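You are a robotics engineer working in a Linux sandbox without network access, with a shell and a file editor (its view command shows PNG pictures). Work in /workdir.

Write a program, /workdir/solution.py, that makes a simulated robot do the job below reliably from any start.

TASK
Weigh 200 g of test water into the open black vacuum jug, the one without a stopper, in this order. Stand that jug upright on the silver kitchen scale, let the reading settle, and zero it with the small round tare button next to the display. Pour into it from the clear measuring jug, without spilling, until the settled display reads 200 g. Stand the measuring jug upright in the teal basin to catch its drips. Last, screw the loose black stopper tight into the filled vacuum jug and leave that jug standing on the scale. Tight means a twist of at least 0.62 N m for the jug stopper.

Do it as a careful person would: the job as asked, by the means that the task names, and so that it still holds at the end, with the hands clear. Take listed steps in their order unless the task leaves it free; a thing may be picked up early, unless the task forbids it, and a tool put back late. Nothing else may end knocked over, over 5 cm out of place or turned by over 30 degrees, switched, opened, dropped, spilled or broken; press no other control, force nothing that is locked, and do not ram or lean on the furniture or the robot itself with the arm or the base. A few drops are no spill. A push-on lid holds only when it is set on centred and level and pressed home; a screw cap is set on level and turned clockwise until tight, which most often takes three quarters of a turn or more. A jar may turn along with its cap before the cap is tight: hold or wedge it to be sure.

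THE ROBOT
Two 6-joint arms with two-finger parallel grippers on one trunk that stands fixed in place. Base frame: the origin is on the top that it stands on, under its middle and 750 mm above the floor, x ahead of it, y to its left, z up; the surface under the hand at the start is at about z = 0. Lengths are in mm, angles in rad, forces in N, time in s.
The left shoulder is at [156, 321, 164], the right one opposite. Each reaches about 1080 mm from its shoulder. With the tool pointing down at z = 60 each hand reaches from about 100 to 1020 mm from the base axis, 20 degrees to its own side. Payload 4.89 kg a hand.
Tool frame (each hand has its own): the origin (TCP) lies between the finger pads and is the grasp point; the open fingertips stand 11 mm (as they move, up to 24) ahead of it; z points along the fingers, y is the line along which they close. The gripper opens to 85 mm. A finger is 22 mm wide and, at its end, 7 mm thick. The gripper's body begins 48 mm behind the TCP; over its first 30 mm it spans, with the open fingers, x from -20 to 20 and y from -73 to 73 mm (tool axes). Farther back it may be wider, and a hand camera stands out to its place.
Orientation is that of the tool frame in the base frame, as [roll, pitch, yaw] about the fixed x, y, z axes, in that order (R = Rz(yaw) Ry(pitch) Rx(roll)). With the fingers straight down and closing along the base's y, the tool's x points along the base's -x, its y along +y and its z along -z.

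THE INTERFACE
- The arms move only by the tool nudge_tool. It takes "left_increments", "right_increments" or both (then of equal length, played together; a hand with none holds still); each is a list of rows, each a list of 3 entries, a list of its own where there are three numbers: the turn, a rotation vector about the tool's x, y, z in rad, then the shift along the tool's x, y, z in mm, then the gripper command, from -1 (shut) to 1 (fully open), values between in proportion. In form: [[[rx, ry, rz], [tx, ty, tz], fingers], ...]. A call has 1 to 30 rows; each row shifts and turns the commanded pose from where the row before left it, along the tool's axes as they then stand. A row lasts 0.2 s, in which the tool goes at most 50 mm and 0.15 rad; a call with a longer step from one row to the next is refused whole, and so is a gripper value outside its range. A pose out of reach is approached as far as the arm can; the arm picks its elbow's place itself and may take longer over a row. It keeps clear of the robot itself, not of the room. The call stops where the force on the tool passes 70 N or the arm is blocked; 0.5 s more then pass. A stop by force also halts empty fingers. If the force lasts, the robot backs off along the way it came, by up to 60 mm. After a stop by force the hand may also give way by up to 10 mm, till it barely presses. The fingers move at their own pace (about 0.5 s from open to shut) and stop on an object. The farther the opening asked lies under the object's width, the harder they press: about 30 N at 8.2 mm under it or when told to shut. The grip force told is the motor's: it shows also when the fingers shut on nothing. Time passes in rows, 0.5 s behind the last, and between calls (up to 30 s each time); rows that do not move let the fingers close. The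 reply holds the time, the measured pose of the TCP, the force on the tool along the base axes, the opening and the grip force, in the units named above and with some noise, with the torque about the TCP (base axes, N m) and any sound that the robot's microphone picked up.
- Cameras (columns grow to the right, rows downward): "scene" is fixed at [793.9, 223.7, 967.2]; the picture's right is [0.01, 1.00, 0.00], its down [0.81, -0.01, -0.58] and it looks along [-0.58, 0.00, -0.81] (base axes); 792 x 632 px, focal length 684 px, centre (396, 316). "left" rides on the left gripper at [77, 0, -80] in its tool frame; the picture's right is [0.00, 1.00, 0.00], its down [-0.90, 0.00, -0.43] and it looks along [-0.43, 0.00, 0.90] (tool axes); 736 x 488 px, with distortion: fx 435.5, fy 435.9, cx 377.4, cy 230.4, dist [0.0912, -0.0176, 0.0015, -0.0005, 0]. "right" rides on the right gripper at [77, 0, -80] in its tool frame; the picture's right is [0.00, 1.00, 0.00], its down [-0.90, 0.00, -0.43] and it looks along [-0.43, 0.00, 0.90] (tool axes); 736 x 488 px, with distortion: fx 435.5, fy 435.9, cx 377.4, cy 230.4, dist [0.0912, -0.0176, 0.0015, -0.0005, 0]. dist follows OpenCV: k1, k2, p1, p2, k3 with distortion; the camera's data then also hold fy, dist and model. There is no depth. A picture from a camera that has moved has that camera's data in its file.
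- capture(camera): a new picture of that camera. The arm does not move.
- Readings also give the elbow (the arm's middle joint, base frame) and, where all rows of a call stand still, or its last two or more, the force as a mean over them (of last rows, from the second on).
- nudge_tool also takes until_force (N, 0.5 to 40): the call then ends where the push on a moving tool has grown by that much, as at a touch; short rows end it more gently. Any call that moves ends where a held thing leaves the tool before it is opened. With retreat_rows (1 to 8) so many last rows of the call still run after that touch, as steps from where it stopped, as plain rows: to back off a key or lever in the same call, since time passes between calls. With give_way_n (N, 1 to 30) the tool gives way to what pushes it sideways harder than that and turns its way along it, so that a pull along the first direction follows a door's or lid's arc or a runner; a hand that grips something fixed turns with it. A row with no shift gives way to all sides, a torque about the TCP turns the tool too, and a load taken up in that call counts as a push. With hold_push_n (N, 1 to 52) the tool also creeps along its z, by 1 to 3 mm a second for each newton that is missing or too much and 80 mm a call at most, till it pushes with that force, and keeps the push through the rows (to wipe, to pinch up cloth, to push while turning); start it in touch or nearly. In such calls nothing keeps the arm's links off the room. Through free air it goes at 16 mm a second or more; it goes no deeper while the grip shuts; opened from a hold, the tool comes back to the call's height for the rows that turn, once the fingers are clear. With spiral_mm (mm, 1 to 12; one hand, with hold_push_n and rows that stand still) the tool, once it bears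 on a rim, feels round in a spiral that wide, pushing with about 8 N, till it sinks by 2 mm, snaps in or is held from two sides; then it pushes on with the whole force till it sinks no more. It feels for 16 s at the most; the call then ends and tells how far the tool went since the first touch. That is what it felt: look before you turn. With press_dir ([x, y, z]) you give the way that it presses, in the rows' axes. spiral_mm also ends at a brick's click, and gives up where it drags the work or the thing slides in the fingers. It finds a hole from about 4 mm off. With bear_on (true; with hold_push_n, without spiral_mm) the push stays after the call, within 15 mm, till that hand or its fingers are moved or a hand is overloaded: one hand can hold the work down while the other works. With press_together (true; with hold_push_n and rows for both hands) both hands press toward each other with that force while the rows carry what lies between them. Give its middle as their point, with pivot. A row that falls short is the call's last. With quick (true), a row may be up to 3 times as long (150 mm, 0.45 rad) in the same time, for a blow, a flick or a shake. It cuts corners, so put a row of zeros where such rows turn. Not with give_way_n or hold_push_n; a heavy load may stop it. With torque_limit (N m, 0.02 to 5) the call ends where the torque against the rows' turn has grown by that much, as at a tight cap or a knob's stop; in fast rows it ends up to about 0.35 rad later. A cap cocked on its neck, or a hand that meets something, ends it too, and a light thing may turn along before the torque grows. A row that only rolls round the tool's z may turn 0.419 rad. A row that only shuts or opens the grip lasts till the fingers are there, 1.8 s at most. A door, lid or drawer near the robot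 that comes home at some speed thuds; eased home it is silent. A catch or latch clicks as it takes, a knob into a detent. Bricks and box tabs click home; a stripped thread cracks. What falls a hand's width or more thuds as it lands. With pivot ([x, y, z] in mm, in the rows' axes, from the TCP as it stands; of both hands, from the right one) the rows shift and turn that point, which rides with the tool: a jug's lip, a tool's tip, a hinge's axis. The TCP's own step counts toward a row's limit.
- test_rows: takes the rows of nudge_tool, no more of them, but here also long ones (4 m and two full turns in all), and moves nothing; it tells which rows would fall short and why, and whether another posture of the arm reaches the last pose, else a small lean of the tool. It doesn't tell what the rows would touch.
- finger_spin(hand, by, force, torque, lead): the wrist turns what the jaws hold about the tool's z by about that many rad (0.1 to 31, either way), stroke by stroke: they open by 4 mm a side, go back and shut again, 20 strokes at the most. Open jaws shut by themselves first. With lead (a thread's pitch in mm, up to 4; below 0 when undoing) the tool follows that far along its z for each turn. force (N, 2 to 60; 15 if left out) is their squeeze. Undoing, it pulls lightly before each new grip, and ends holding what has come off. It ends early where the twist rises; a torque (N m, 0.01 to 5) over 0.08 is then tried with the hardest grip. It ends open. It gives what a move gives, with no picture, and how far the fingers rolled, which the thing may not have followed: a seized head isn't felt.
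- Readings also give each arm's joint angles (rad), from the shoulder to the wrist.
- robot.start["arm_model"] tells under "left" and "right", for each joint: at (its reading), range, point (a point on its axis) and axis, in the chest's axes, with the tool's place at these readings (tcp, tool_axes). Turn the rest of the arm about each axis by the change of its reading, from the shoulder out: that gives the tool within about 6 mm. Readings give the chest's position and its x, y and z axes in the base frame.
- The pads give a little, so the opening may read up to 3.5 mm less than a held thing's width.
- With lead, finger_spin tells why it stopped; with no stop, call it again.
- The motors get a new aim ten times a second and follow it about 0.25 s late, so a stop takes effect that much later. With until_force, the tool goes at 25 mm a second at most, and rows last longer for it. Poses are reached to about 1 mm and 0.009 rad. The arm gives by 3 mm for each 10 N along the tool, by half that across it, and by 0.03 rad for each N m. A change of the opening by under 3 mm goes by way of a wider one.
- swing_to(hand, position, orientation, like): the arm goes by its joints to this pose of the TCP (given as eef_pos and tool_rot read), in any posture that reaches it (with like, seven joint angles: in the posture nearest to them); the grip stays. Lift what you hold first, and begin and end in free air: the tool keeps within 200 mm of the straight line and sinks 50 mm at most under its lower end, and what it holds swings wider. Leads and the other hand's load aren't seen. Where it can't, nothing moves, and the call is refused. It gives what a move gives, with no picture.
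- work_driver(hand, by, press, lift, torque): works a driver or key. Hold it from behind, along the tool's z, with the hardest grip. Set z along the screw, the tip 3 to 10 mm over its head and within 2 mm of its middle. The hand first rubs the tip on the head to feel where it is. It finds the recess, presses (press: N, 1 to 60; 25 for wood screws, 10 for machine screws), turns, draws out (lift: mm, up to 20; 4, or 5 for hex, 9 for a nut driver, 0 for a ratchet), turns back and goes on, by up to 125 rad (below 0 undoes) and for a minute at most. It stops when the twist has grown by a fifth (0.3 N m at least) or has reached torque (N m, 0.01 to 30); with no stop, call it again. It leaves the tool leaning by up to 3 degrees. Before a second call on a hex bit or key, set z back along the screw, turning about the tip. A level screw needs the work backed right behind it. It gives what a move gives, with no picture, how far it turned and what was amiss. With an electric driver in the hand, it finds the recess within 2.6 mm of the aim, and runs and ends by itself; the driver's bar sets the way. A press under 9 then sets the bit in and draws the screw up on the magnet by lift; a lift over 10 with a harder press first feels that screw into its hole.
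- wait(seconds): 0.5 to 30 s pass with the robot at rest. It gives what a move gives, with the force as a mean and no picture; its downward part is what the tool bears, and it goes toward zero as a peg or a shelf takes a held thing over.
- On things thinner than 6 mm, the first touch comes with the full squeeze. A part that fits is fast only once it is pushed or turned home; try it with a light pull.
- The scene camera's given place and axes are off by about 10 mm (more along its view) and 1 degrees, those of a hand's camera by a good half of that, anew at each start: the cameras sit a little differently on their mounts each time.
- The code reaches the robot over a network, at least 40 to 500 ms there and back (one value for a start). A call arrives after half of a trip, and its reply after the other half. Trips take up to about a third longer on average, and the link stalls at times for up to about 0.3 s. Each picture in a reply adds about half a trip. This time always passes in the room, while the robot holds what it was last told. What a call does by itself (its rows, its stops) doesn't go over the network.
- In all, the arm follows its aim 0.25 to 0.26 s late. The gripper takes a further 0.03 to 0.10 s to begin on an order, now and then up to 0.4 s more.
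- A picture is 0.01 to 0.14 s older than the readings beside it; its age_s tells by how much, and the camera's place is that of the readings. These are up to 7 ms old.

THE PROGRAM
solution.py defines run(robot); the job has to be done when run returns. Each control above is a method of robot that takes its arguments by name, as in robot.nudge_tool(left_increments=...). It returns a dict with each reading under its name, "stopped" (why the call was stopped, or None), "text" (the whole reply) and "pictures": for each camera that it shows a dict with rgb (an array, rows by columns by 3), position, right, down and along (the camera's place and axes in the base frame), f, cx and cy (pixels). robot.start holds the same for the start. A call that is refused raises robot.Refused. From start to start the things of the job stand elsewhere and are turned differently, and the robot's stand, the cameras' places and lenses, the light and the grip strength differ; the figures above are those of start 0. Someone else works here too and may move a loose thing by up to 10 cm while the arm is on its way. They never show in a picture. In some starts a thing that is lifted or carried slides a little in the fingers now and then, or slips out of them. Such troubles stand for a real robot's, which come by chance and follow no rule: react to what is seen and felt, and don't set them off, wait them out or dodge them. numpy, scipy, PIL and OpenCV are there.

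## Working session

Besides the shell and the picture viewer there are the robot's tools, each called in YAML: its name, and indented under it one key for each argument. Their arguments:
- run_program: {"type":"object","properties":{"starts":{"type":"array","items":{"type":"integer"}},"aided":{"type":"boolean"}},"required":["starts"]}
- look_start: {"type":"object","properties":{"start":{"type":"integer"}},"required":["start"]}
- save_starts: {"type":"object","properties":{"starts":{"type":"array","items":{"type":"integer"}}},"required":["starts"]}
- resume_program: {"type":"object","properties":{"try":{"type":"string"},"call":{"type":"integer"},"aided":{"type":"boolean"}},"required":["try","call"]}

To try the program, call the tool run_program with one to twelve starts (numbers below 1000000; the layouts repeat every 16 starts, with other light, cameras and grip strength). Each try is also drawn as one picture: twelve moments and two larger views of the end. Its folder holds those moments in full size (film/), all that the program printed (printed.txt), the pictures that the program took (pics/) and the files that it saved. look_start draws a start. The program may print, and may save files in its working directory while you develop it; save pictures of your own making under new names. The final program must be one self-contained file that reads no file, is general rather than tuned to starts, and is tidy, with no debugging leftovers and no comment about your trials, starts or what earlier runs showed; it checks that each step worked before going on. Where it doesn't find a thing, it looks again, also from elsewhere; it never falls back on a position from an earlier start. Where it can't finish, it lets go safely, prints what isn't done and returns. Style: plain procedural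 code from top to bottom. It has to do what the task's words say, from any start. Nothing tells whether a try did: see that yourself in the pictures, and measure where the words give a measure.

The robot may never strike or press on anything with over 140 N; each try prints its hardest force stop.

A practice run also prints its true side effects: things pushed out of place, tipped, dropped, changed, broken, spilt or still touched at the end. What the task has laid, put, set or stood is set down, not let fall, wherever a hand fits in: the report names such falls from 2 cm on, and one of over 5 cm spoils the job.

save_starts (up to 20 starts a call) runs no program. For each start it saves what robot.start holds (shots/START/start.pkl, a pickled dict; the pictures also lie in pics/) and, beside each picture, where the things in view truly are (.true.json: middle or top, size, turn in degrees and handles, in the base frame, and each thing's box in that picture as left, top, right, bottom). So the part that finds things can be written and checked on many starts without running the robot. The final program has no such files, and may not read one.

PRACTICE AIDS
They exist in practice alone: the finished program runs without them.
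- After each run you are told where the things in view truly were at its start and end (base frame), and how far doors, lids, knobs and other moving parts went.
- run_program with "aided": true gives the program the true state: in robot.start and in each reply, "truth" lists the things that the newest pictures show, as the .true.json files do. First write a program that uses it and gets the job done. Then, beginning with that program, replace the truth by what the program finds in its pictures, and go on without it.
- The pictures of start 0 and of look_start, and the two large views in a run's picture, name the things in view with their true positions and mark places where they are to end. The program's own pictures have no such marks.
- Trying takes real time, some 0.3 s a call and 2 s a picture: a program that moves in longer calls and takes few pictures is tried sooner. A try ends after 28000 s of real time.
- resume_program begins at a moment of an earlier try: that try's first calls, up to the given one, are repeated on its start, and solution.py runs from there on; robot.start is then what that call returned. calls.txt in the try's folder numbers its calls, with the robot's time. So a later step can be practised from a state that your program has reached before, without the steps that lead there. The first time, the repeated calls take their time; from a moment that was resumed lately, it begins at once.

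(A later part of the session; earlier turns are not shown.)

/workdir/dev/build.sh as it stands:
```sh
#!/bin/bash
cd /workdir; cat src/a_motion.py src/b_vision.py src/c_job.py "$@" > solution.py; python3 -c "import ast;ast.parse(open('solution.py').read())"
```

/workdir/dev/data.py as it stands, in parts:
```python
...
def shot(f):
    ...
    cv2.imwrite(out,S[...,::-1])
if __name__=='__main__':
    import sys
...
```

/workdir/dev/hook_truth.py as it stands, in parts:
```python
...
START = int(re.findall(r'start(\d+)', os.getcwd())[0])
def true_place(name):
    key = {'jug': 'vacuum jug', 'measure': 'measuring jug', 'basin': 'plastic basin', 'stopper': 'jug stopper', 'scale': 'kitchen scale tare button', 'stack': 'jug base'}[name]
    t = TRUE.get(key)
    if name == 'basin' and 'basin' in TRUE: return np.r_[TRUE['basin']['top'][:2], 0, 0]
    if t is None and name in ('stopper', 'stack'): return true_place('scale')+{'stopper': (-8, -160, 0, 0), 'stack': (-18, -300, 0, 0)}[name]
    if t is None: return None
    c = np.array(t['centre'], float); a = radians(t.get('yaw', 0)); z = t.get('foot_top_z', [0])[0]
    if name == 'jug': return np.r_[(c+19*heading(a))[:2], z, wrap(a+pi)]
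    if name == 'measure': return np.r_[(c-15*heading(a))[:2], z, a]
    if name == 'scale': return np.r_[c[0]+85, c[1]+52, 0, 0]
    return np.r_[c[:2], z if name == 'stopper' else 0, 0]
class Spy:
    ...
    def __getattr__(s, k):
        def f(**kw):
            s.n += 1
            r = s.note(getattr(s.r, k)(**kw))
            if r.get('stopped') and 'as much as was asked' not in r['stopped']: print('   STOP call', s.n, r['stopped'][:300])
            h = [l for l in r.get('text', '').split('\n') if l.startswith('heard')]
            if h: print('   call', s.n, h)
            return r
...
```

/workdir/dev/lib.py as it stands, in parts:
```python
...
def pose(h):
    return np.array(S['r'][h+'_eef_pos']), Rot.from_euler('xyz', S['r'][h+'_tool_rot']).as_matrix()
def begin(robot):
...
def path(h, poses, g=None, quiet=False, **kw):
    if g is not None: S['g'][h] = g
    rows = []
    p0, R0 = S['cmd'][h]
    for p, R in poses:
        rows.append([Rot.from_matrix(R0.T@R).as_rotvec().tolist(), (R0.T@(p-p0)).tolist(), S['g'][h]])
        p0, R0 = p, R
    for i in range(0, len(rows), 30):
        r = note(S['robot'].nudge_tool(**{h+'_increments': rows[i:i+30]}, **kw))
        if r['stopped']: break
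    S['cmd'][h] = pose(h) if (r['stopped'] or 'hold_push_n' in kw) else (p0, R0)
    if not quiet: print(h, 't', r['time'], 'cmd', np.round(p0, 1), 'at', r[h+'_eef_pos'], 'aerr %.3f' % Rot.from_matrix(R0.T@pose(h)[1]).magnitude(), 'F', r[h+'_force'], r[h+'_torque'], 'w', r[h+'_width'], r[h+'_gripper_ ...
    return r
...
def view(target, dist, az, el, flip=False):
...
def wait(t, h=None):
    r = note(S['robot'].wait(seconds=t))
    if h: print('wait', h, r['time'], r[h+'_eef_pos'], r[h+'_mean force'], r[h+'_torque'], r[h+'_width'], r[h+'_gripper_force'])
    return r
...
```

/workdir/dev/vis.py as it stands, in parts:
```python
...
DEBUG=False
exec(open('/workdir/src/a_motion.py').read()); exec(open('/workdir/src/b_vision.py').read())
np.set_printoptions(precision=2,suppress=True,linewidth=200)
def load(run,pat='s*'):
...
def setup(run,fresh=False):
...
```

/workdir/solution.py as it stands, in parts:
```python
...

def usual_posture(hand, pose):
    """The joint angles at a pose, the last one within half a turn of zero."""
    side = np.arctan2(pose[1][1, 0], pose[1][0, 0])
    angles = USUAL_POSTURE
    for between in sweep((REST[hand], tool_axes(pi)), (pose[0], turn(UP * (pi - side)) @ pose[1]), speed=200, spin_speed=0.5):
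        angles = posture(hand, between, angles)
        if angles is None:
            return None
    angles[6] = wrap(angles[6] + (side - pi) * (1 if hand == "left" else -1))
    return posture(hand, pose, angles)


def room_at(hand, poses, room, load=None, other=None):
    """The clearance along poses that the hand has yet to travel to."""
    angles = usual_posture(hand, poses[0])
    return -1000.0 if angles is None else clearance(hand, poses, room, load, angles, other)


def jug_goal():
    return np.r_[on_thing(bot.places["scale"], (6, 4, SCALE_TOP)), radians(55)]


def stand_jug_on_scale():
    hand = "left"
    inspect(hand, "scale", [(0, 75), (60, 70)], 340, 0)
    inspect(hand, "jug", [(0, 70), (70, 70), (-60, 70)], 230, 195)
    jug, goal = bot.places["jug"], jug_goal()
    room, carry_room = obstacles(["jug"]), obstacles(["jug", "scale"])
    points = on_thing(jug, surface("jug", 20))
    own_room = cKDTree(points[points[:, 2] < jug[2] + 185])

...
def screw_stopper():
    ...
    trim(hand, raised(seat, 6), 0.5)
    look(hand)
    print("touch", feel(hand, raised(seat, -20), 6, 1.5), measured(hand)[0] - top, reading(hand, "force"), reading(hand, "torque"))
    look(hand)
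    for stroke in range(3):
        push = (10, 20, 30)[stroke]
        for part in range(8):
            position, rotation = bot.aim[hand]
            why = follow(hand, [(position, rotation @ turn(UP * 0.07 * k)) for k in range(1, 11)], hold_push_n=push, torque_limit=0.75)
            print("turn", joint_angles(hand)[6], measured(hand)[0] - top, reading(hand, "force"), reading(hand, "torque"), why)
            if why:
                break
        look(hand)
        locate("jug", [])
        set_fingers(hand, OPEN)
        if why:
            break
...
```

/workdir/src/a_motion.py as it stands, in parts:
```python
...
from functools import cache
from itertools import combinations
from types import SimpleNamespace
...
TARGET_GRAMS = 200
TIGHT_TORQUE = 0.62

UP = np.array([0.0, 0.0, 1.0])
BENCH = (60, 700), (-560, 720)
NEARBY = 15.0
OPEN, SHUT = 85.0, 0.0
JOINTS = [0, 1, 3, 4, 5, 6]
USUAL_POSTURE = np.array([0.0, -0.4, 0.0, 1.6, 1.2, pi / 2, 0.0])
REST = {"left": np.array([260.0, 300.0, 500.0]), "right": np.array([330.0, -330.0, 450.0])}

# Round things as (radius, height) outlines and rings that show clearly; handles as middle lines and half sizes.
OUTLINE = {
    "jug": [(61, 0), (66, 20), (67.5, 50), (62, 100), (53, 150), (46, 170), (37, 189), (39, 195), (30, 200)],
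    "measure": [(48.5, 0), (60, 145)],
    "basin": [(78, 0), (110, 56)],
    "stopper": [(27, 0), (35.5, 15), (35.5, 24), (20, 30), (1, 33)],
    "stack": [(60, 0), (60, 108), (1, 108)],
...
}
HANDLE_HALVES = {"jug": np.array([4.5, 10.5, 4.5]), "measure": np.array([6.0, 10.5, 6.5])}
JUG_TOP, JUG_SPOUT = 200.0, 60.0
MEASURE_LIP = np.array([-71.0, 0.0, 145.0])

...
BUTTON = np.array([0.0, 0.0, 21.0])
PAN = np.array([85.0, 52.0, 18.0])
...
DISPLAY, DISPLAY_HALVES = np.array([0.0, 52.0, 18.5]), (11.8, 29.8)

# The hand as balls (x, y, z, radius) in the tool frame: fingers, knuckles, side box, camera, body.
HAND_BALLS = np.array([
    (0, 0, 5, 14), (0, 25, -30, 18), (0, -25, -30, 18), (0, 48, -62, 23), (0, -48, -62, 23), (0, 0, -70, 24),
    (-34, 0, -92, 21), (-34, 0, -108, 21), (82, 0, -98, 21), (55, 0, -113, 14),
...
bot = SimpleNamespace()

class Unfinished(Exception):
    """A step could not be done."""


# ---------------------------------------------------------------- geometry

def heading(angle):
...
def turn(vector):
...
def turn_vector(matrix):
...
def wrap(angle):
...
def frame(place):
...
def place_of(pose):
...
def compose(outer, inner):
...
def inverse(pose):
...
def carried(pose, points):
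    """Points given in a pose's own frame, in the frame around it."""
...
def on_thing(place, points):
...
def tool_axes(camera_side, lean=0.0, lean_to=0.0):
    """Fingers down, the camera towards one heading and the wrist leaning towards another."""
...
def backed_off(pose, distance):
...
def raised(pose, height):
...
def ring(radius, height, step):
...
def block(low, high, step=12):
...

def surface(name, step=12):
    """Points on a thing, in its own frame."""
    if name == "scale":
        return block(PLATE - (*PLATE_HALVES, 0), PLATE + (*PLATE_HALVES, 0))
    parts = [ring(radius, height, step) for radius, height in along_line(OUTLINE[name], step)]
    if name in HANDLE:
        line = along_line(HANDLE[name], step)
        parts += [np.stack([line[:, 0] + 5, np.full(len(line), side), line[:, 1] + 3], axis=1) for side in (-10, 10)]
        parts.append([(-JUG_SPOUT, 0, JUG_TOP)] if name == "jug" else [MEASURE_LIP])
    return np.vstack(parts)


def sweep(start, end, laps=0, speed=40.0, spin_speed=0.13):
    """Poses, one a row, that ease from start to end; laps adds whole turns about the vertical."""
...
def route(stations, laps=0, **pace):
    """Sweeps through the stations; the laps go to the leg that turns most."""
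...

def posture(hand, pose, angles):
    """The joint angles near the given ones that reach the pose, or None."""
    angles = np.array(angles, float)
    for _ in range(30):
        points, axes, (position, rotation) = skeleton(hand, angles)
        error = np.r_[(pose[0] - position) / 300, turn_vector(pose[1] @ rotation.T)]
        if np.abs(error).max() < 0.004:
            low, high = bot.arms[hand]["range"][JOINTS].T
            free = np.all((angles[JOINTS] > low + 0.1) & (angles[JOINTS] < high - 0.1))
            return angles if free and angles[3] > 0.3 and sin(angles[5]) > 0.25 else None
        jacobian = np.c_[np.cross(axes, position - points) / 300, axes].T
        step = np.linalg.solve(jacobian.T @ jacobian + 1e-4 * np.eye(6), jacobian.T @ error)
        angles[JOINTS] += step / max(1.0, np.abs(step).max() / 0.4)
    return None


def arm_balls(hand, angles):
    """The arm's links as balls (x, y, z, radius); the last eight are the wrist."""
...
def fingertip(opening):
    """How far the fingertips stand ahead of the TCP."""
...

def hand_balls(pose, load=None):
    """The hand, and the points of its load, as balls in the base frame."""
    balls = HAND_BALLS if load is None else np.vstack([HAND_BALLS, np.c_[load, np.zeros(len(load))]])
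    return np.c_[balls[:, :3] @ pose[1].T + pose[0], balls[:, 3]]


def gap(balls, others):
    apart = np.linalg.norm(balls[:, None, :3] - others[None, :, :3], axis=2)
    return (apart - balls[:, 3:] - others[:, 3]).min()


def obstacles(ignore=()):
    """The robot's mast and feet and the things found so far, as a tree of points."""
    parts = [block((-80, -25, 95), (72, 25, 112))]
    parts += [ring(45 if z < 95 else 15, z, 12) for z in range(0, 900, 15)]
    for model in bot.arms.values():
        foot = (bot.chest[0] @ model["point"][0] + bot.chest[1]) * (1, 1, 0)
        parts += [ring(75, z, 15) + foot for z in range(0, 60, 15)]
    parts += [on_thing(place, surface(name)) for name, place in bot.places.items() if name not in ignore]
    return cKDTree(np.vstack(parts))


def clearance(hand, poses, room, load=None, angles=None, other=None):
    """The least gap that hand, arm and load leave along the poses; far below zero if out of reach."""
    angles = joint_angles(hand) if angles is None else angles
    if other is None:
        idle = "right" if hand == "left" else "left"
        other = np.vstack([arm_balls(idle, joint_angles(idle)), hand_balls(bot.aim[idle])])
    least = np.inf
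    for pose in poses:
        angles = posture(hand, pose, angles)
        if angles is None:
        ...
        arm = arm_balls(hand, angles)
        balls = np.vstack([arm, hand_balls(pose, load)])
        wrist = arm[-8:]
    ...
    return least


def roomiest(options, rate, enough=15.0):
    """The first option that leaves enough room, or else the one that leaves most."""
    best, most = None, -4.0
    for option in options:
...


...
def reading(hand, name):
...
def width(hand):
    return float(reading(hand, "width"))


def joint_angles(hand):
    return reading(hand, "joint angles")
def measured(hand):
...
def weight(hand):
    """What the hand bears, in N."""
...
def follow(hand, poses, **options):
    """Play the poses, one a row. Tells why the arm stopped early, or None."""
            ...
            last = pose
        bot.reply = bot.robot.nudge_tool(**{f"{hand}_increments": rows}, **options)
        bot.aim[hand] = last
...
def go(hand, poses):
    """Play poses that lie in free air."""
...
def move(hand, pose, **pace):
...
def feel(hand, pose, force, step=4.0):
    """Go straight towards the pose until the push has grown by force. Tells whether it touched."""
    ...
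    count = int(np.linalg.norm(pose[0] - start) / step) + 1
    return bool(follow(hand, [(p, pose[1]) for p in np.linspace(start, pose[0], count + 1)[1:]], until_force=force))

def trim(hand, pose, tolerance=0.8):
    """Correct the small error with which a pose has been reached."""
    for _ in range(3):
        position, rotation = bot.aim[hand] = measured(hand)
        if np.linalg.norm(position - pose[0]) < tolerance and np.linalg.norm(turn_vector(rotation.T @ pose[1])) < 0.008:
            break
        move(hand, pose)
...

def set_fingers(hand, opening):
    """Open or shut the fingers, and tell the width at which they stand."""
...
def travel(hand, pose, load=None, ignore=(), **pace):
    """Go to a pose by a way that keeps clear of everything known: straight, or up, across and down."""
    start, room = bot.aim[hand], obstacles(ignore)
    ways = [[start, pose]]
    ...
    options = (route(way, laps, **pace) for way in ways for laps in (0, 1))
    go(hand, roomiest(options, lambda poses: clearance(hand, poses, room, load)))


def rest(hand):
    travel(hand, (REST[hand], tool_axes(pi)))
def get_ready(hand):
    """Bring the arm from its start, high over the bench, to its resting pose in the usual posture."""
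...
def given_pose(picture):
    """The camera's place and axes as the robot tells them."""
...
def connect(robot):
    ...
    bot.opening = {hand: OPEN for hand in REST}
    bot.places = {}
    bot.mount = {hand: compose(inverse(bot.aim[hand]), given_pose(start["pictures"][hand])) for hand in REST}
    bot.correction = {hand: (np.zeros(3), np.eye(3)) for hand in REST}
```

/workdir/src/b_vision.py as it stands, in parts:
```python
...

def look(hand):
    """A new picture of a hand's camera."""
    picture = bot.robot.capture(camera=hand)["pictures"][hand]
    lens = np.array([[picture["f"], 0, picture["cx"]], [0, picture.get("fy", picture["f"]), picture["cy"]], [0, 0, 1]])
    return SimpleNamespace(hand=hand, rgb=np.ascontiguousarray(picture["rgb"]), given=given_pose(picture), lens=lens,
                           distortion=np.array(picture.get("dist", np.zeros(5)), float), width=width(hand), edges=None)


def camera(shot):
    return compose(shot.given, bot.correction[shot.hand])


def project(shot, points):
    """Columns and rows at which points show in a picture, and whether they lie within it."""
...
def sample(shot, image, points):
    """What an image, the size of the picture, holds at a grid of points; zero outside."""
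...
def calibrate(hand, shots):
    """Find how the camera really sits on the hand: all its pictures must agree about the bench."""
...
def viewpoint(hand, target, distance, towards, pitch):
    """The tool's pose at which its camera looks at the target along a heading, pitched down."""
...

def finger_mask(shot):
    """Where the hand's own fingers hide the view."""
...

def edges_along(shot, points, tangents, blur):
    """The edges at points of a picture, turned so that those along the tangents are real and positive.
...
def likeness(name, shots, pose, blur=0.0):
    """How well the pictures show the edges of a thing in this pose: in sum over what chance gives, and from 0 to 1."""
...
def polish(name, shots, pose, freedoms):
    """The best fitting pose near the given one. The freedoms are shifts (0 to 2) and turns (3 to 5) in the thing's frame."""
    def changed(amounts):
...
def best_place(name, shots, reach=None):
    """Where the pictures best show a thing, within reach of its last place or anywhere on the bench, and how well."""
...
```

```bash
cd /workdir && python3 dev/ocr_make.py | grep '^    "' > /tmp/glyphs.txt && python3 - <<'E'
g=open('/tmp/glyphs.txt').read()
s=open('/workdir/src/a_motion.py').read()
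s=s.replace('''# The hand as balls''','''# The display's type: the ten digits and the "g", each ten columns wide.
TYPE = [
'''+g+''']

# The hand as balls''')
open('/workdir/src/a_motion.py','w').write(s)
s=open('/workdir/src/b_vision.py').read()
s+='''# ---------------------------------------------------------------- the display

@cache
def glyphs():
    ink = np.array([[" .+#".index(mark) for mark in row] for row in TYPE], np.float32)
    return np.hsplit(cv2.GaussianBlur(cv2.resize(ink, None, fx=3, fy=3), (0, 0), 1.0), 11)


def read_display(shot):
    """The grams that the display shows in a picture, or None if they cannot be read."""
    grey = -cv2.cvtColor(shot.rgb, cv2.COLOR_RGB2GRAY).astype(np.float32)
    for count, pitch in ((3, 11.0), (2, 11.85), (1, 11.85)):
        middles = [k - (count + 0.6) / 2 for k in range(count)] + [(count + 0.5) / 2]
        marks = []
        for middle in middles:
            down, right = np.mgrid[-30:31, -22.5:23] * pitch / 30
            points = DISPLAY + np.stack([2 - down, -right - middle * pitch, 0 * down], axis=-1)
            cell = sample(shot, grey, on_thing(bot.places["scale"], points))
            marks.append([cv2.dilate(cv2.matchTemplate(cell, glyph, cv2.TM_CCOEFF_NORMED), np.ones((3, 3))) for glyph in glyphs()])
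        marks = np.array(marks).reshape(count + 1, 11, -1)
        marks = marks[:, :, (marks[:-1, :10].max(axis=1).sum(axis=0) + marks[-1, 10]).argmax()]
        ranked = np.sort(marks[:-1, :10], axis=1)
        if DEBUG: bot.ocr.append((count, ranked[:, -1].min(), marks[-1, 10], (ranked[:, -1] - ranked[:, -2]).min()))
        if min(ranked[:, -1].min(), marks[-1, 10]) > 0.72 and (ranked[:, -1] - ranked[:, -2]).min() > 0.025:
            return int("".join(map(str, marks[:-1, :10].argmax(axis=1))))
    return None


'''
open('/workdir/src/b_vision.py','w').write(s)
E
cat > dev/t_ocr.py <<'E'
exec(open('/workdir/dev/vis.py').read())
setup('009_start0'); DEBUG=True; S=[]
lab='0 0 3 11 14 27 32 43 49 59 65 74 76 90 95 107 110 125 129 143 145 156 163 171 175 186 190 202 205 215 218 225 222 231 235 246 249 257 258 267'.split()
for f,l in zip(sorted(glob.glob('/workdir/runs/007_start0/d??_?.pkl')),lab):
    d=pickle.load(open(f,'rb'))
    s=SimpleNamespace(hand='left',rgb=d['rgb'],given=given_pose(d),lens=np.array([[d['f'],0,d['cx']],[0,d['fy'],d['cy']],[0,0,1]]),distortion=d['dist'],width=85,edges=None)
    S.append((s,int(l),place_of(polish('scale',[s],frame(np.array([173.,125,0,0])),[0,1,5]))))
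rng=np.random.default_rng(0)
for blur,noise,shift in((0,0,0),(1.2,4,.7),(1.8,6,1)):
    good=[];bad=[];wrong=[]
    for s,l,p in S:
        t=SimpleNamespace(**vars(s)); 
        if blur: t.rgb=np.clip(cv2.GaussianBlur(s.rgb.astype(float)*.6,(0,0),blur)+rng.normal(0,noise,s.rgb.shape),0,255).astype(np.uint8)
        bot.places['scale']=p+np.r_[rng.normal(0,shift,2),0,0]; bot.ocr=[]; r=read_display(t)
        for o in bot.ocr: (good if o[0]==len(str(l)) else bad).append(o[1:])
        if r!=l: wrong.append((l,r))
    print(blur,noise,'good min',np.min(good,0),'bad max',np.min(np.array(bad)[:,:2],1).max(),wrong)
E
python3 dev/t_ocr.py
```

```text
0 0 good min [0.92 0.94 0.11] bad max 0.29279935 []
1.2 4 good min [0.88 0.91 0.07] bad max 0.2757743 []
1.8 6 good min [0.74 0.79 0.04] bad max 0.2699634 []
```

```bash
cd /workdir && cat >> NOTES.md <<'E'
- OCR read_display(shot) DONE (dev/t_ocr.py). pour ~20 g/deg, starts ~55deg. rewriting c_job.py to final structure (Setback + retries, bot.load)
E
cp -r src /workdir/dev/src_old_1 && python3 - <<'E'
s=open('src/a_motion.py').read()
def rep(a,b,cnt=1):
    global s
    assert a in s,a
    s=s.replace(a,b)
a=s.index('# The hand as balls'); b=s.index('# ---------------------------------------------------------------- geometry')
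s=s[:a]+'''# The hand as balls (x, y, z, radius) in the tool frame: palm, side box, camera and body.
HAND_BALLS = np.array([(0, 0, -70, 24), (-34, 0, -92, 21), (-34, 0, -108, 21), (82, 0, -98, 21), (55, 0, -113, 14),
                       (0, 0, -130, 40), (0, 0, -165, 40), (0, 0, -200, 40)], float)

bot = SimpleNamespace()


class Setback(Exception):
    """Something did not go as planned."""


'''+s[b:]
rep('Unfinished','Setback')
a=s.index('def hand_balls('); b=s.index('def gap(')
s=s[:a]+'''def hand_balls(hand, pose, load=None):
    """A hand at a pose, with the points of its load, as balls in the base frame."""
    half, tip, load = width(hand) / 2, fingertip(width(hand)), load or bot.load[hand]
    finger = np.array([(0, half + 2, tip - 10, 12), (0, half + 4, tip - 30, 13), (0, 0.7 * half + 16, tip - 52, 17),
                       (0, 0.28 * half + 41, -64, 21)])
    points = carried(load.pose, surface(load.name, 20)) if load else np.zeros((0, 3))
    balls = np.vstack([HAND_BALLS, finger, finger * (1, -1, 1, 1), np.c_[points, np.zeros(len(points))]])
    return np.c_[carried(pose, balls[:, :3]), balls[:, 3]]


'''+s[b:]
rep('''def surface(name, step=12):''','''@cache
def surface(name, step=12):''')
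rep('''    parts += [on_thing(place, surface(name)) for name, place in bot.places.items() if name not in ignore]
''','''    ignore = [*ignore, *(load.name for load in bot.load.values() if load)]
    parts += [on_thing(place, surface(name)) for name, place in bot.places.items() if name not in ignore]
''')
rep('hand_balls(bot.aim[idle])','hand_balls(idle, bot.aim[idle])')
rep('hand_balls(pose, load)])','hand_balls(hand, pose, load)])')
rep('''def roomiest(''','''def usual_posture(hand, pose):
    """The joint angles at a pose, the last one within half a turn of zero."""
    side = np.arctan2(pose[1][1, 0], pose[1][0, 0])
    angles = USUAL_POSTURE
    for between in sweep((REST[hand], tool_axes(pi)), (pose[0], turn(UP * (pi - side)) @ pose[1]), speed=200, spin_speed=0.5):
        angles = posture(hand, between, angles, limits=False)
        if angles is None:
            return None
    angles[6] += (side - pi) * (1 if hand == "left" else -1)
    angles = posture(hand, pose, angles, limits=False)
    return None if angles is None else np.r_[angles[:6], wrap(angles[6])]


def room_at(hand, poses, room, load=None, other=None):
    """The clearance along poses that the hand has yet to travel to."""
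    angles = usual_posture(hand, poses[0])
    return -1000.0 if angles is None else clearance(hand, poses, room, load, angles, other)


def taken_up(hand, poses, load=None):
    """The balls that hand and arm will take up at some poses."""
    postures = [usual_posture(hand, pose) for pose in poses]
    return np.vstack([hand_balls(hand, pose, load) for pose in poses]
                     + [arm_balls(hand, angles) for angles in postures if angles is not None])


def roomiest(''')
rep('def posture(hand, pose, angles):','def posture(hand, pose, angles, limits=True):')
rep('''            return angles if free and angles[3] > 0.3 and sin(angles[5]) > 0.25 else None''','''            return angles if not limits or (free and angles[3] > 0.3 and sin(angles[5]) > 0.25) else None''')
rep('''    for _ in range(3):
        position, rotation = bot.aim[hand] = measured(hand)
''','''    for _ in range(3):
        wait(0.5)
        position, rotation = bot.aim[hand] = measured(hand)
''')
rep('''    return float(reading(hand, "width"))


def travel(hand, pose, load=None, ignore=(), **pace):''','''    return width(hand)


def travel(hand, pose, **pace):''')
rep('start, room = bot.aim[hand], obstacles(ignore)','start, room = bot.aim[hand], obstacles()')
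rep('clearance(hand, poses, room, load)))','clearance(hand, poses[::2] + poses[-1:], room)))')
rep('''    bot.places = {}
''','''    bot.places = {}
    bot.load = {hand: None for hand in REST}
''')
rep('''NEARBY = 15.0
''','''NEARBY, FAR = 15.0, 130.0
TRIES = 4
''')
rep('''HANDLE_HALVES = {''','''# How well a picture must fit to count, and the height and distance at which a thing is looked at.
GOOD_FIT = {"jug": 0.27, "measure": 0.29, "basin": 0.45, "stopper": 0.38, "stack": 0.42, "scale": 0.45}
SIGHT = {"jug": (190, 270), "measure": (80, 350), "basin": (30, 420), "stopper": (20, 350), "scale": (20, 380)}
HANDLE_HALVES = {''')
open('src/a_motion.py','w').write(s)

s=open('src/b_vision.py').read()
rep('Unfinished','Setback')
rep('''def look(hand):
    """A new picture of a hand's camera."""
''','''def look(hand, settle=0.7):
    """A new picture of a hand's camera, taken once the arm has come to rest."""
    if settle:
        wait(settle)
''')
rep('''    return SimpleNamespace(hand=hand, rgb=np.ascontiguousarray(picture["rgb"]), given=given_pose(picture), lens=lens,
                           distortion=np.array(picture.get("dist", np.zeros(5)), float), width=width(hand), edges=None)
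''','''    return SimpleNamespace(hand=hand, rgb=np.ascontiguousarray(picture["rgb"]), given=given_pose(picture), lens=lens,
                           distortion=np.array(picture.get("dist", np.zeros(5)), float), width=width(hand),
                           load=bot.load[hand], edges=None)


def tool_pose(shot):
    return compose(shot.given, inverse(bot.mount[shot.hand]))
''')
a=s.index('def finger_mask('); b=s.index('def edges_along(')
s=s[:a]+'''def hidden_by_hand(shot):
    """Where the fingers, and a black thing between them, hide the view."""
    half, tip = shot.width / 2, fingertip(shot.width)
    boxes = [((-12, half - 1, -30), (12, half + 10, tip + 1)), ((-14, half + 1, -55), (15, half + 22, tip - 30)),
             ((-20, 0, -70), (20, 75, -42))]
    solids = [block(*box) * (1, side, 1) for box in boxes for side in (-1, 1)]
    if shot.load and shot.load.name != "measure":
        body = np.vstack([ring(radius + 2, height, 12) for radius, height in OUTLINE[shot.load.name]])
        solids.append(carried(shot.load.pose, body))
    mask = np.zeros(shot.rgb.shape[:2], np.uint8)
    for solid in solids:
        column, row, _ = project(shot, carried(tool_pose(shot), solid))
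        cv2.fillConvexPoly(mask, cv2.convexHull(np.c_[column, row].astype(np.int32)), 1)
    return mask > 0


'''+s[b:]
rep('finger_mask(shot)','hidden_by_hand(shot)')
rep('''# ---------------------------------------------------------------- the display
''','''def locate(name, shots, reach=None):
    """Take a thing's place from pictures. Tells whether they show it."""
    place, quality = best_place(name, shots, reach)
    if quality >= GOOD_FIT[name]:
        bot.places[name] = place
    return quality >= GOOD_FIT[name]


def overview(hand, skew=0):
    """Pictures of a hand's half of the bench."""
    shots = []
    for target, towards, pitch in OVERVIEWS[hand]:
        if try_travel(hand, viewpoint(hand, (*target, 0), 560, radians(towards + skew), radians(pitch))):
            shots.append(look(hand))
    return shots


def find(hand, name, sides=(0, 50, -50)):
    """Fix a thing's place from two sides. If it is not about where it was, search the bench for it."""
    height, distance = SIGHT[name]
    for search in (False, True):
        if search and not locate(name, overview(hand, 25)):
            break
        shots = []
        for side in sides:
            target = on_thing(bot.places[name], PAN if name == "scale" else height * UP)
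            if try_travel(hand, viewpoint(hand, target, distance, radians(side), radians(66))):
                shots.append(look(hand))
                if len(shots) > 1 and locate(name, shots[-2:], FAR):
                    return bot.places[name]
        if len(shots) == 1 and locate(name, shots, FAR):
            return bot.places[name]
    raise Setback(f"the {WORDS[name]} is not to be seen")


def confirm(hand, name, tolerance=6.0):
    """Check from where the hand is that a thing still stands at its place, and refine that."""
    before = bot.places[name]
    if not locate(name, [look(hand)], NEARBY):
        raise Setback(f"the {WORDS[name]} is no longer where it was")
    change = bot.places[name] - before
    if np.linalg.norm(change[:2]) > tolerance or abs(wrap(change[3])) > radians(1.5 * tolerance):
        raise Setback(f"the {WORDS[name]} has been moved")
    return bot.places[name]


def check_load(hand, settle=0.7):
    """See how the load lies in the fingers, in which it may have slid. Tells by how far that has changed."""
    load, shot = bot.load[hand], look(hand, settle)
    shot.load = None
    tool = tool_pose(shot)
    guesses = [compose(compose(tool, (np.array([x, 0.0, z]), turn([0, angle, 0]))), load.pose)
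               for x in (0, -4, 4, -9, 9) for z in (0, -4, 4, 9) for angle in (0, -0.05, 0.05, -0.11, 0.11, -0.18, 0.18)]
    guesses = guesses[:1] + sorted(guesses, key=lambda pose: -likeness(load.name, [shot], pose, 2.0)[0])[:3]
    best = max((polish(load.name, [shot], guess, [0, 1, 2, 4]) for guess in guesses),
               key=lambda pose: likeness(load.name, [shot], pose)[0])
    if likeness(load.name, [shot], best)[1] < GOOD_FIT[load.name]:
        raise Setback(f"the {WORDS[load.name]} does not lie in the fingers as it should")
    seen, points = compose(inverse(tool), best), surface(load.name, 20)
    change = np.linalg.norm(carried(seen, points) - carried(load.pose, points), axis=1).max()
    if change > SLIDE_NOTICED:
        load.pose = seen
    return change


# ---------------------------------------------------------------- the display
''')
rep('''> 0.72 and''','''> 0.65 and''')
s+='''def grams_shown():
    """Read the display with the left camera, which has to face it."""
    for _ in range(3):
        shot = look("left", 0)
        grams = read_display(shot)
        if grams is None and locate("scale", [shot], FAR):
            grams = read_display(shot)
        if grams is not None:
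            return grams
        wait(0.5)
    raise Setback("the display cannot be read")


def settled_grams():
    """The reading once it has stood still for two seconds."""
    readings = [grams_shown()]
    while len(readings) < 3 or len(set(readings[-3:])) > 1:
        if len(readings) > 12:
            return int(np.median(readings[-5:]))
        wait(0.8)
        readings.append(grams_shown())
    return readings[-1]


def face_display(other=None):
    """Bring the left camera to where it sees the display past the jug."""
    scale, room = bot.places["scale"], obstacles()
    options = [viewpoint("left", on_thing(scale, DISPLAY), distance, scale[3] + radians(towards), radians(pitch))
               for distance in (330, 380, 440) for towards, pitch in
               [(-60, 65), (-75, 60), (-45, 68), (-85, 55), (-30, 72), (-60, 75), (0, 75), (-90, 75)]]
    travel("left", roomiest(options, lambda pose: room_at("left", [pose], room, other=other)))
    if not locate("scale", [look("left")], FAR):
        raise Setback("the scale is not in sight")


'''
open('src/b_vision.py','w').write(s)

s=open('src/a_motion.py').read()
rep('''def rest(hand):''','''def try_travel(hand, pose):
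    """Travel to a pose if there is a clear way. Tells whether the hand got there."""
    try:
        travel(hand, pose, least=8.0)
    except Setback:
        if bot.reply["stopped"]:
            raise
        return False
    return True


def rest(hand):''')
rep('def travel(hand, pose, **pace):','def travel(hand, pose, least=-4.0, **pace):')
rep('clearance(hand, poses[::2] + poses[-1:], room)))','clearance(hand, poses[::2] + poses[-1:], room), least=least))')
rep('''def roomiest(options, rate, enough=15.0):''','''def roomiest(options, rate, enough=15.0, least=-4.0):''')
rep('best, most = None, -4.0','best, most = None, least')
rep('''TRIES = 4
''','''SLIDE_NOTICED = 2.0
TRIES = 4
''')
rep('''# Round things as''','''# Views of the bench: the point looked at, and the heading and pitch in degrees.
OVERVIEWS = {
    "left": [((265, 290), 0, 80), ((490, 260), 0, 70), ((280, 350), 90, 70), ((280, 90), -90, 70)],
    "right": [((265, -150), 0, 80), ((490, -180), 0, 70), ((330, -130), 90, 70), ((330, -250), -90, 70)],
}

WORDS = {"jug": "vacuum jug", "measure": "measuring jug", "basin": "basin", "stopper": "stopper",
         "stack": "stack of jug bases", "scale": "scale"}

# Round things as''')
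open('src/a_motion.py','w').write(s)
E
cat > src/c_job.py <<'E'
# ---------------------------------------------------------------- taking and setting down

def load_at(name, grasp, place):
    """A thing as the load of a hand that grasps it at its place."""
    return SimpleNamespace(name=name, pose=compose(inverse(grasp), frame(place)))


def holding(load, pose):
    """The tool's pose that brings its load into a pose."""
    return compose(pose, inverse(load.pose))


def close_in(hand, pose):
    """The last stretch towards a thing, on which nothing may be touched."""
    if feel(hand, pose, 6, 8):
        raise Setback(f"the {hand} fingers met something on their way")
    trim(hand, pose)


def grip(hand, name, narrowest, widest):
    if not narrowest < set_fingers(hand, SHUT) < widest:
        raise Setback(f"the fingers did not get hold of the {WORDS[name]}")


def release(hand, distance=70.0):
    """Open the fingers and draw them back."""
    bot.load[hand] = None
    set_fingers(hand, OPEN if width(hand) > 40 else HANDLE_OPENING)
    move(hand, backed_off(bot.aim[hand], distance), speed=25)


def set_down(hand, place):
    """Lower the load from over its place until that bears it, and let go."""
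    load = bot.load[hand]
    goal = holding(load, frame(place))
    trim(hand, (np.r_[goal[0][:2], bot.aim[hand][0][2]], goal[1]))
    touched = feel(hand, raised(goal, 10), 5.5, 8) or feel(hand, raised(goal, -12), 5.5, 2)
    if not touched or measured(hand)[0][2] - goal[0][2] > 12:
        move(hand, raised(bot.aim[hand], 20), speed=10)
        raise Setback(f"the {WORDS[load.name]} did not come to stand where it should")
    bot.places[load.name] = place
    release(hand)


def clear_hands():
    """Put back whatever the hands carry, let go and withdraw."""
    for hand in sorted(REST, key=lambda hand: bool(bot.load[hand])):
        try:
            wait(0.5)
            bot.aim[hand], load = measured(hand), bot.load[hand]
            if load and width(hand) > 5:
                above = raised(holding(load, frame(bot.places[load.name])), 35)
                if np.linalg.norm(above[0][:2] - bot.aim[hand][0][:2]) > 15:
                    travel(hand, above, least=-15.0, **CARRYING)
                set_down(hand, bot.places[load.name])
            elif bot.aim[hand][0][2] < 260:
                release(hand)
            bot.load[hand] = None
            set_fingers(hand, OPEN)
            travel(hand, (REST[hand], tool_axes(pi)), least=-15.0)
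        except (Setback, bot.robot.Refused) as trouble:
            print(f"The {hand} hand could not withdraw: {trouble}.")


# ---------------------------------------------------------------- finding everything

def survey():
    """Look the bench over with both hands, calibrate their cameras on it and find the things."""
    for hand in REST:
        get_ready(hand)
    shots = []
    for skew in (0, 25):
        for hand in ("right", "left"):
            shots += overview(hand, skew)
            rest(hand)
            calibrate(hand, [shot for shot in shots if shot.hand == hand])
        missing = [name for name in WORDS if not locate(name, shots) and name != "stack"]
        if not missing:
            return
    raise Setback(f"the {WORDS[missing[0]]} is not to be seen")


# ---------------------------------------------------------------- the vacuum jug onto the scale

def jug_grips():
    """Poses, in the jug's frame, that take it by the collar with the fingers clear of spout and handle."""
    collar = (JUG_TOP + 0.5) * UP
    yield from ((collar, tool_axes(side)) for side in (pi, 0.0))
    for lean, skew, end in product(radians([12, 20]), radians([0, -35, 35]), (pi, 0.0)):
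        yield from ((collar, tool_axes(side + skew, lean, end + skew)) for side in (pi, 0.0))


def jug_way(grasp, load, goal, lift, aside, laps, turn_first):
    """A way that carries the jug low over the bench to above its goal."""
    first, last = (raised(pose, lift - compose(pose, load.pose)[0][2]) for pose in (grasp, holding(load, frame(goal))))
    across = np.cross(UP, last[0] - first[0]) / max(np.linalg.norm(last[0] - first[0]), 1.0)
    middle = [((first[0] + last[0]) / 2 + aside * across, (first, last)[turn_first][1])] if turn_first is not None else []
    return route([first, *middle, last], laps, speed=25)


def plan_jug_move(hand, jug, goal):
    """The grip on the jug, the goal for it and the kind of way there that leave most room."""
    room, carry_room = obstacles(["jug"]), obstacles(["jug", "scale"])
    points = on_thing(jug, surface("jug"))
    body = cKDTree(points[points[:, 2] < jug[2] + 180])

    def room_for(relative, place):
        reach = [raised(compose(frame(place), relative), height) for height in (50, 25, 0)]
        return min(room_at(hand, reach, room), room_at(hand, reach, body) + 8 if place is jug else np.inf)

    def rate(plan):
        relative, end, kind, fixed = plan
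        grasp = compose(frame(jug), relative)
        load = load_at("jug", grasp, jug)
        return min(fixed, room_at(hand, jug_way(grasp, load, end, *kind)[::2], carry_room, load))

    goals = [goal + (0, 0, 0, angle) for angle in radians([0, -12, 12])]
    ends = [(relative, end, min(room_for(relative, jug), room_for(relative, end))) for relative in jug_grips() for end in goals]
    ends = sorted(ends, key=lambda entry: -min(entry[2], 15))[:12]
    kinds = [(lift, aside, laps, turn_first) for lift in (PAN[2] + 12, 75) for laps in (0, 1)
             for aside, turn_first in [(0, None), *product((0, 60, -60, 110, -110), (0, 1))]]
    return roomiest(((relative, end, kind, fixed) for kind in kinds for relative, end, fixed in ends), rate,
                    min(12.0, ends[0][2]))[:3]


def jug_goal():
    """The middle of the pan, a little away from the tare button, with the handle pointing ahead."""
    return np.r_[on_thing(bot.places["scale"], PAN + (5, 3, 0)), 0.0]


def stands_on_pan():
    off = bot.places["jug"] - jug_goal()
    return abs(off[2]) < 1 and np.linalg.norm(off[:2]) < 14 and abs(wrap(off[3])) < radians(22)


def stand_jug_on_scale():
    hand = "left"
    set_fingers(hand, OPEN)
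    find(hand, "scale")
    jug = find(hand, "jug")
    if stands_on_pan():
        return
    relative, goal, kind = plan_jug_move(hand, jug, jug_goal())
    travel(hand, raised(compose(frame(jug), relative), 50))
    jug = confirm(hand, "jug")
    grasp = compose(frame(jug), relative)
    trim(hand, raised(grasp, 50))
    close_in(hand, grasp)
    grip(hand, "jug", 75, 82)
    bot.load[hand] = load_at("jug", grasp, jug)
    way = jug_way(grasp, bot.load[hand], goal, *kind)
    move(hand, way[0], speed=12)
    if weight(hand) < 2:
        raise Setback("the vacuum jug did not come up")
    go(hand, way)
    confirm(hand, "scale", 8)
    set_down(hand, goal)
    confirm(hand, "jug", 10)
    if not stands_on_pan():
        raise Setback("the vacuum jug does not stand in the middle of the scale")


# ---------------------------------------------------------------- the tare button

def tare_press(away, lean, lean_to, skew):
    """The pose in which the shut fingers just touch the button, leaning away from the jug."""
    tip = on_thing(bot.places["scale"], BUTTON) - 3 * heading(away + lean_to)
    return backed_off((tip, tool_axes(away + skew, lean, away + lean_to)), fingertip(SHUT))


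def zero_scale():
    hand = "left"
    face_display()
    if not bot.tare_pressed and settled_grams() < 100:
        raise Setback("the scale does not bear the vacuum jug")
    set_fingers(hand, SHUT)
    away = np.arctan2(*(bot.places["scale"] - bot.places["jug"])[1::-1])
    room = obstacles(["scale"])
    options = list(product(radians([12, 9, 6]), radians([0, 20, 40, 60, -20]), radians([-20, 0, 20, -40])))
    manner = roomiest(options, lambda option: room_at(hand, [backed_off(tare_press(away, *option), distance)
                                                             for distance in (230, 170, 120, 80, 40, 0)], room))
    travel(hand, backed_off(tare_press(away, *manner), 230))
    move(hand, backed_off(tare_press(away, *manner), 40), speed=30)
    confirm(hand, "scale")
    press = tare_press(away, *manner)
    trim(hand, backed_off(press, 40))
    close_in(hand, backed_off(press, 8))
    wait(1.5)
    bot.tare_pressed = True
    feel(hand, backed_off(press, -8), 5, 1.5)
    move(hand, backed_off(press, 230), speed=30)
    set_fingers(hand, OPEN)
    face_display()
    if settled_grams() != 0:
        raise Setback("the display does not show zero")


# ---------------------------------------------------------------- pouring

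def measure_grasp(measure):
    """The pads on the handle's top bar and the fingertips against the wall, which keeps the jug from sagging."""
    return on_thing(measure, (77, 0, 122)), tool_axes(measure[3] + pi, radians(35), measure[3])


def find_measure():
    facing = np.degrees(bot.places["measure"][3]) + 180
    return find("right", "measure", sorted((facing + side for side in (-70, 0, 70, 180)), key=lambda a: -cos(radians(a - 45))))


def take_measure():
    hand = "right"
    set_fingers(hand, HANDLE_OPENING)
    travel(hand, backed_off(measure_grasp(bot.places["measure"]), 75))
    grasp = measure_grasp(confirm(hand, "measure"))
    trim(hand, backed_off(grasp, 75))
    close_in(hand, backed_off(grasp, 12))
    measure = confirm(hand, "measure", 4)
    grasp = measure_grasp(measure)
    set_fingers(hand, 30)
    move(hand, (grasp[0] - 3 * heading(measure[3]), grasp[1]), speed=4)
    grip(hand, "measure", 18, 25)
    bot.load[hand] = load_at("measure", grasp, measure)
    move(hand, raised(bot.aim[hand], 18), speed=5)
    if weight(hand) < 1.5:
        raise Setback("the measuring jug did not come up")
    if check_load(hand) > 20:
        raise Setback("the measuring jug hangs askew in the fingers")


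def pouring_pose(load, towards, tilt):
    """The tool's pose for a tilt of the measuring jug, in degrees. The lip comes over the mouth before water can flow."""
    ahead = np.interp(tilt, [0, 25, 45], [-100, -52, 4])
    above = np.interp(tilt, [0, 45, 52, 60, 70], [75, 42, 30, 22, 16])
    lip = bot.places["jug"][:3] + (JUG_TOP + above) * UP + ahead * heading(towards)
    rotation = turn(heading(towards + pi / 2) * radians(tilt)) @ turn(UP * (towards + pi))
    return holding(load, (lip - rotation @ MEASURE_LIP, rotation))


def tip(towards, start, end, degrees_a_row):
    """Ease the measuring jug from one tilt to another."""
    shares = (1 - cos(np.linspace(0, pi, int(1.6 * abs(end - start) / degrees_a_row) + 2)[1:])) / 2
    bot.tilt = end
    go("right", [pouring_pose(bot.load["right"], towards, start + share * (end - start)) for share in shares])


def re_aim(towards):
    """If the measuring jug has slid in the fingers, bring its lip back over the mouth. Tells whether it had."""
    slid = check_load("right", 0) > SLIDE_NOTICED
    if slid:
        bot.tilt = max(DRY_TILT, bot.tilt - 4)
        move("right", pouring_pose(bot.load["right"], towards, bot.tilt), speed=6, spin_speed=0.03)
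    return slid


def flow_until_slow(grams):
    """Watch the display until the water has nearly stopped, or the target is all but reached."""
    for _ in range(8):
        wait(0.6)
        before, grams = grams, grams_shown()
        missing = TARGET_GRAMS - grams
        if missing <= 1 or grams - before <= missing / 10:
            break
    return grams


def dose(towards, grams):
    """Tip further in steps that shrink with what is missing, and tip back when the display is at the target."""
    for _ in range(80):
        missing = TARGET_GRAMS - grams
        if missing <= 1:
            flowing = bot.tilt
            tip(towards, flowing, flowing - 3, 0.8)
            grams = settled_grams()
            if grams >= TARGET_GRAMS - 1:
                return grams
            tip(towards, bot.tilt, flowing - 0.3, 0.25)
        elif bot.tilt > 85:
            break
        elif not re_aim(towards):
            tip(towards, bot.tilt, bot.tilt + np.clip(0.6 * missing / GRAMS_A_DEGREE, 0.07, 2.5), 0.6)
        grams = flow_until_slow(grams)
    raise Setback(f"the display does not rise above {grams} g")


def pour():
    hand = "right"
    rest("left")
    set_fingers(hand, HANDLE_OPENING)
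    find(hand, "jug", (90, 130, 45))
    measure = find_measure()
    load, room, tilts = load_at("measure", measure_grasp(measure), measure), obstacles(["measure"]), range(0, 76, 5)
    towards = roomiest(radians([90, 105, 75, 120, 60]),
                       lambda a: room_at(hand, [pouring_pose(load, a, tilt) for tilt in tilts], room, load, NOTHING), 10)
    face_display(taken_up(hand, [pouring_pose(load, towards, tilt) for tilt in tilts[::3]], load))
    grams = settled_grams()
    if grams >= TARGET_GRAMS - 1:
        return
    take_measure()
    move(hand, raised(bot.aim[hand], 130), speed=20)
    travel(hand, pouring_pose(bot.load[hand], towards, 0), **CARRYING)
    check_load(hand)
    confirm("left", "scale")
    trim(hand, pouring_pose(bot.load[hand], towards, 0))
    try:
        tip(towards, 0, DRY_TILT, 2.6)
        trim(hand, bot.aim[hand])
        grams = dose(towards, grams)
    finally:
        if width(hand) > 5:
            tip(towards, bot.tilt, min(bot.tilt, DRY_TILT), 2.0)
            tip(towards, bot.tilt, 0, 2.6)
    if grams > TARGET_GRAMS + 1:
        print(f"The display reads {grams} g, more than was asked.")


# ---------------------------------------------------------------- the measuring jug into the basin

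def place_in_basin(angle):
    return np.r_[bot.places["basin"][:3] + BASIN_FLOOR * UP - 12 * heading(angle), angle]


def stand_measure_in_basin():
    hand = "right"
    if not bot.load[hand]:
        find(hand, "basin")
        if np.linalg.norm((find_measure() - bot.places["basin"])[:2]) < 30:
            return
        take_measure()
        move(hand, raised(bot.aim[hand], 80), speed=20)
    load, room = bot.load[hand], obstacles(["basin"])
    for _ in range(TRIES):
        basin = bot.places["basin"]
        angle = roomiest(radians([-90, -70, -110, -50, -130, -30]), lambda a: room_at(
            hand, [raised(holding(load, frame(place_in_basin(a))), height) for height in (70, 35, 0)], room))
        travel(hand, raised(holding(load, frame(place_in_basin(angle))), 70), **CARRYING)
        if not locate("basin", [look(hand)], FAR):
            raise Setback("the basin is no longer where it was")
        if np.linalg.norm(bot.places["basin"] - basin) < 8:
            break
    check_load(hand, 0)
    set_down(hand, place_in_basin(angle))
    measure = confirm(hand, "measure", 12)
    if np.linalg.norm((measure - bot.places["basin"])[:2]) > 30:
        raise Setback("the measuring jug does not stand in the basin")


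# ---------------------------------------------------------------- the stopper

def take_stopper():
    hand = "left"
    stopper = find(hand, "stopper", (0, -50, 50, -90))
    room = obstacles(["stopper"])
    side = roomiest(radians([180, 210, 150, 240, 120, 270, 90, 60, 300]), lambda a: room_at(
        hand, [(stopper[:3] + (STOPPER_GRIP + height) * UP, tool_axes(a)) for height in (240, 180, 120, 60, 30, 0)], room))
    travel(hand, (stopper[:3] + (STOPPER_GRIP + 240) * UP, tool_axes(side)))
    move(hand, raised(bot.aim[hand], -190))
    stopper = np.r_[confirm(hand, "stopper")[:3], side]
    grasp = stopper[:3] + STOPPER_GRIP * UP, tool_axes(side)
    trim(hand, raised(grasp, 50))
    close_in(hand, grasp)
    grip(hand, "stopper", 67, 74)
    bot.places["stopper"], bot.load[hand] = stopper, load_at("stopper", grasp, stopper)
    move(hand, raised(grasp, 15), speed=8)
    if check_load(hand) > 6:
        raise Setback("the stopper lies askew in the fingers")
    move(hand, raised(grasp, 250), speed=30)


def hold_handle(other):
    """The right hand keeps the vacuum jug from turning."""
    hand = "right"
    jug, room = bot.places["jug"], obstacles(["jug"])
    options = [(on_thing(jug, (95, 0, 152)), tool_axes(jug[3], radians(lean), jug[3])) for lean in (40, 34, 46, 28)]
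    grasp = roomiest(options, lambda pose: room_at(hand, [backed_off(pose, d) for d in (70, 35, 0)], room, other=other))
    set_fingers(hand, HANDLE_OPENING)
    travel(hand, backed_off(grasp, 70))
    trim(hand, backed_off(grasp, 70))
    close_in(hand, grasp)
    grip(hand, "jug", 12, 30)


def on_mouth(side, depth):
    """The stopper's pose when it is so deep in the jug's mouth, turned so that the camera is on that side."""
    return frame(np.r_[bot.places["jug"][:3] + (JUG_TOP - depth) * UP, side])


def insert_stopper(side):
    """Set the stopper level into the mouth, down onto the thread. Tells how deep it sits."""
    hand = "left"
    load = bot.load[hand]
    travel(hand, holding(load, on_mouth(side, -50)))
    for _ in range(TRIES):
        confirm(hand, "jug")
        if check_load(hand, 0) > 6:
            raise Setback("the stopper has slid in the fingers")
        move(hand, holding(load, on_mouth(side, -6)), speed=15)
        trim(hand, holding(load, on_mouth(side, -6)), 0.5)
        touched = feel(hand, holding(load, on_mouth(side, 20)), 6, 1.5)
        depth = on_mouth(side, 0)[0][2] - compose(measured(hand), load.pose)[0][2]
        if touched and depth > 7:
            return depth
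        move(hand, holding(load, on_mouth(side, -50)), speed=15)
    raise Setback("the stopper does not go into the mouth")


def twist():
    """The torque with which the stopper resists being turned clockwise."""
    return float(reading("left", "torque")[2])


def screw_stroke(angle):
    """Turn the stopper clockwise under a light push. Tells whether it has come tight."""
    hand, tight = "left", False
    for _ in range(int(angle / 0.64)):
        position, rotation = bot.aim[hand]
        axis = compose(bot.aim[hand], bot.load[hand].pose)[0]
        poses = [(axis + spin @ (position - axis), spin @ rotation) for spin in (turn(-0.064 * k * UP) for k in range(1, 11))]
        why = follow(hand, poses, hold_push_n=SCREW_PUSH, torque_limit=max(0.1, FINAL_TORQUE - max(twist(), 0)))
        if why and "torque" not in why:
            raise Setback(f"the stopper could not be turned ({why})")
        tight = bool(why) or twist() > FINAL_TORQUE - 0.1
        if tight:
            break
    return tight


def screw_in_stopper():
    hand = "left"
    set_fingers(hand, OPEN)
    set_fingers("right", OPEN)
    rest("right")
    inserted = bot.places["stopper"][2] > PAN[2]
    jug = bot.places["jug"] if inserted else find(hand, "jug", (0, -50, -90, 50))
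    room, last = obstacles(["jug", "stopper"]), jug[3] + radians(60)

    def stroke(first):
        return [(jug[:3] + (JUG_TOP + 17) * UP, tool_axes(side)) for side in np.linspace(first, last, 12)]

    first = roomiest(jug[3] + radians([290, 275, 255, 220, 180]), lambda a: room_at(hand, stroke(a), room, other=NOTHING), 10)
    if not inserted:
        take_stopper()
        travel(hand, holding(bot.load[hand], on_mouth(first, -70)))
    hold_handle(taken_up(hand, stroke(first)))
    if inserted:
        depth = on_mouth(first, 0)[0][2] - bot.places["stopper"][2]
        travel(hand, raised(on_stopper(first, depth), 50))
    else:
        depth = insert_stopper(first)
    for _ in range(5):
        if not bot.load[hand]:
            close_in(hand, on_stopper(first, depth))
            grip(hand, "stopper", 67, 74)
            bot.load[hand] = load_at("stopper", bot.aim[hand], place_of(on_mouth(first, depth)))
        try:
            tight = screw_stroke(first - last)
            depth = on_mouth(first, 0)[0][2] - compose(measured(hand), bot.load[hand].pose)[0][2]
        finally:
            bot.places["stopper"] = place_of(on_mouth(first, depth))
            move(hand, raised(bot.aim[hand], 0.3 * SCREW_PUSH))
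            release(hand, 20)
        if tight:
            break
        side = np.arctan2(bot.aim[hand][1][1, 0], bot.aim[hand][1][0, 0])
        sides = np.linspace(first - (first - side) % (2 * pi), first, 30)
        go(hand, [(bot.aim[hand][0], tool_axes(side)) for side in sides])
    else:
        raise Setback("the stopper does not come tight")
    if depth < 13:
        raise Setback("the stopper is stuck before it is home")
    release("right")
    move(hand, raised(bot.aim[hand], 60))
    rest("right")
    confirm(hand, "jug", 10)
    rest(hand)


def on_stopper(side, depth):
    """The grasp on the stopper where it sits in the mouth."""
    return on_mouth(side, depth)[0] + STOPPER_GRIP * UP, tool_axes(side)


# ---------------------------------------------------------------- the job

STEPS = [
    ("find the things", survey),
    ("stand the vacuum jug on the scale", stand_jug_on_scale),
    ("zero the scale", zero_scale),
    (f"pour {TARGET_GRAMS} g of water", pour),
    ("stand the measuring jug in the basin", stand_measure_in_basin),
    ("screw the stopper tight", screw_in_stopper),
]


def run(robot):
    connect(robot)
    for number, (words, step) in enumerate(STEPS):
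        for _ in range(TRIES):
            try:
                step()
                break
            except (Setback, robot.Refused) as trouble:
                print(f"Trying to {words}: {trouble}.")
                clear_hands()
        else:
            print("Not done: " + "; ".join(words for words, _ in STEPS[number:]) + ".")
            return
    print("The job is done.")
E
python3 - <<'E'
s=open('/workdir/src/a_motion.py').read()
s=s.replace('from itertools import combinations','from itertools import combinations, product')
s=s.replace('''TIGHT_TORQUE = 0.62
''','''FINAL_TORQUE = 0.85  # N m: with a margin over the 0.62 that counts as tight
SCREW_PUSH = 8.0  # N
DRY_TILT = 47.0  # degrees: the measuring jug does not run yet
GRAMS_A_DEGREE = 21.0
''')
s=s.replace('''OPEN, SHUT = 85.0, 0.0
''','''OPEN, HANDLE_OPENING, SHUT = 85.0, 55.0, 0.0
CARRYING = {"speed": 22.0, "spin_speed": 0.08}
NOTHING = np.zeros((0, 4))
''')
s=s.replace('''MEASURE_LIP =''','''BASIN_FLOOR = 4.0
STOPPER_GRIP = 32.0
MEASURE_LIP =''')
s=s.replace('- others[:, 3]).min()','- others[:, 3]).min(initial=np.inf)')
s=s.replace('''    bot.places = {}
''','''    bot.places = {}
    bot.tare_pressed = False
''')
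open('/workdir/src/a_motion.py','w').write(s)
E
cat > dev/hook_log.py <<'E'


# ======== DEV HOOK (logging only; perception is the real one) ========
import sys, os, pickle, re, traceback, time as _time
DEBUG = False
sys.stdout = open("log.txt", "w", buffering=1)
np.set_printoptions(precision=2, suppress=True, linewidth=200)
TRUE = {}
def true_place(name):
    key = {'jug': 'vacuum jug', 'measure': 'measuring jug', 'basin': 'plastic basin', 'stopper': 'jug stopper', 'scale': 'kitchen scale tare button', 'stack': 'jug base'}[name]
    t = TRUE.get(key)
    if name == 'basin' and 'basin' in TRUE: return np.r_[TRUE['basin']['top'][:2], 0, 0]
    if t is None: return None
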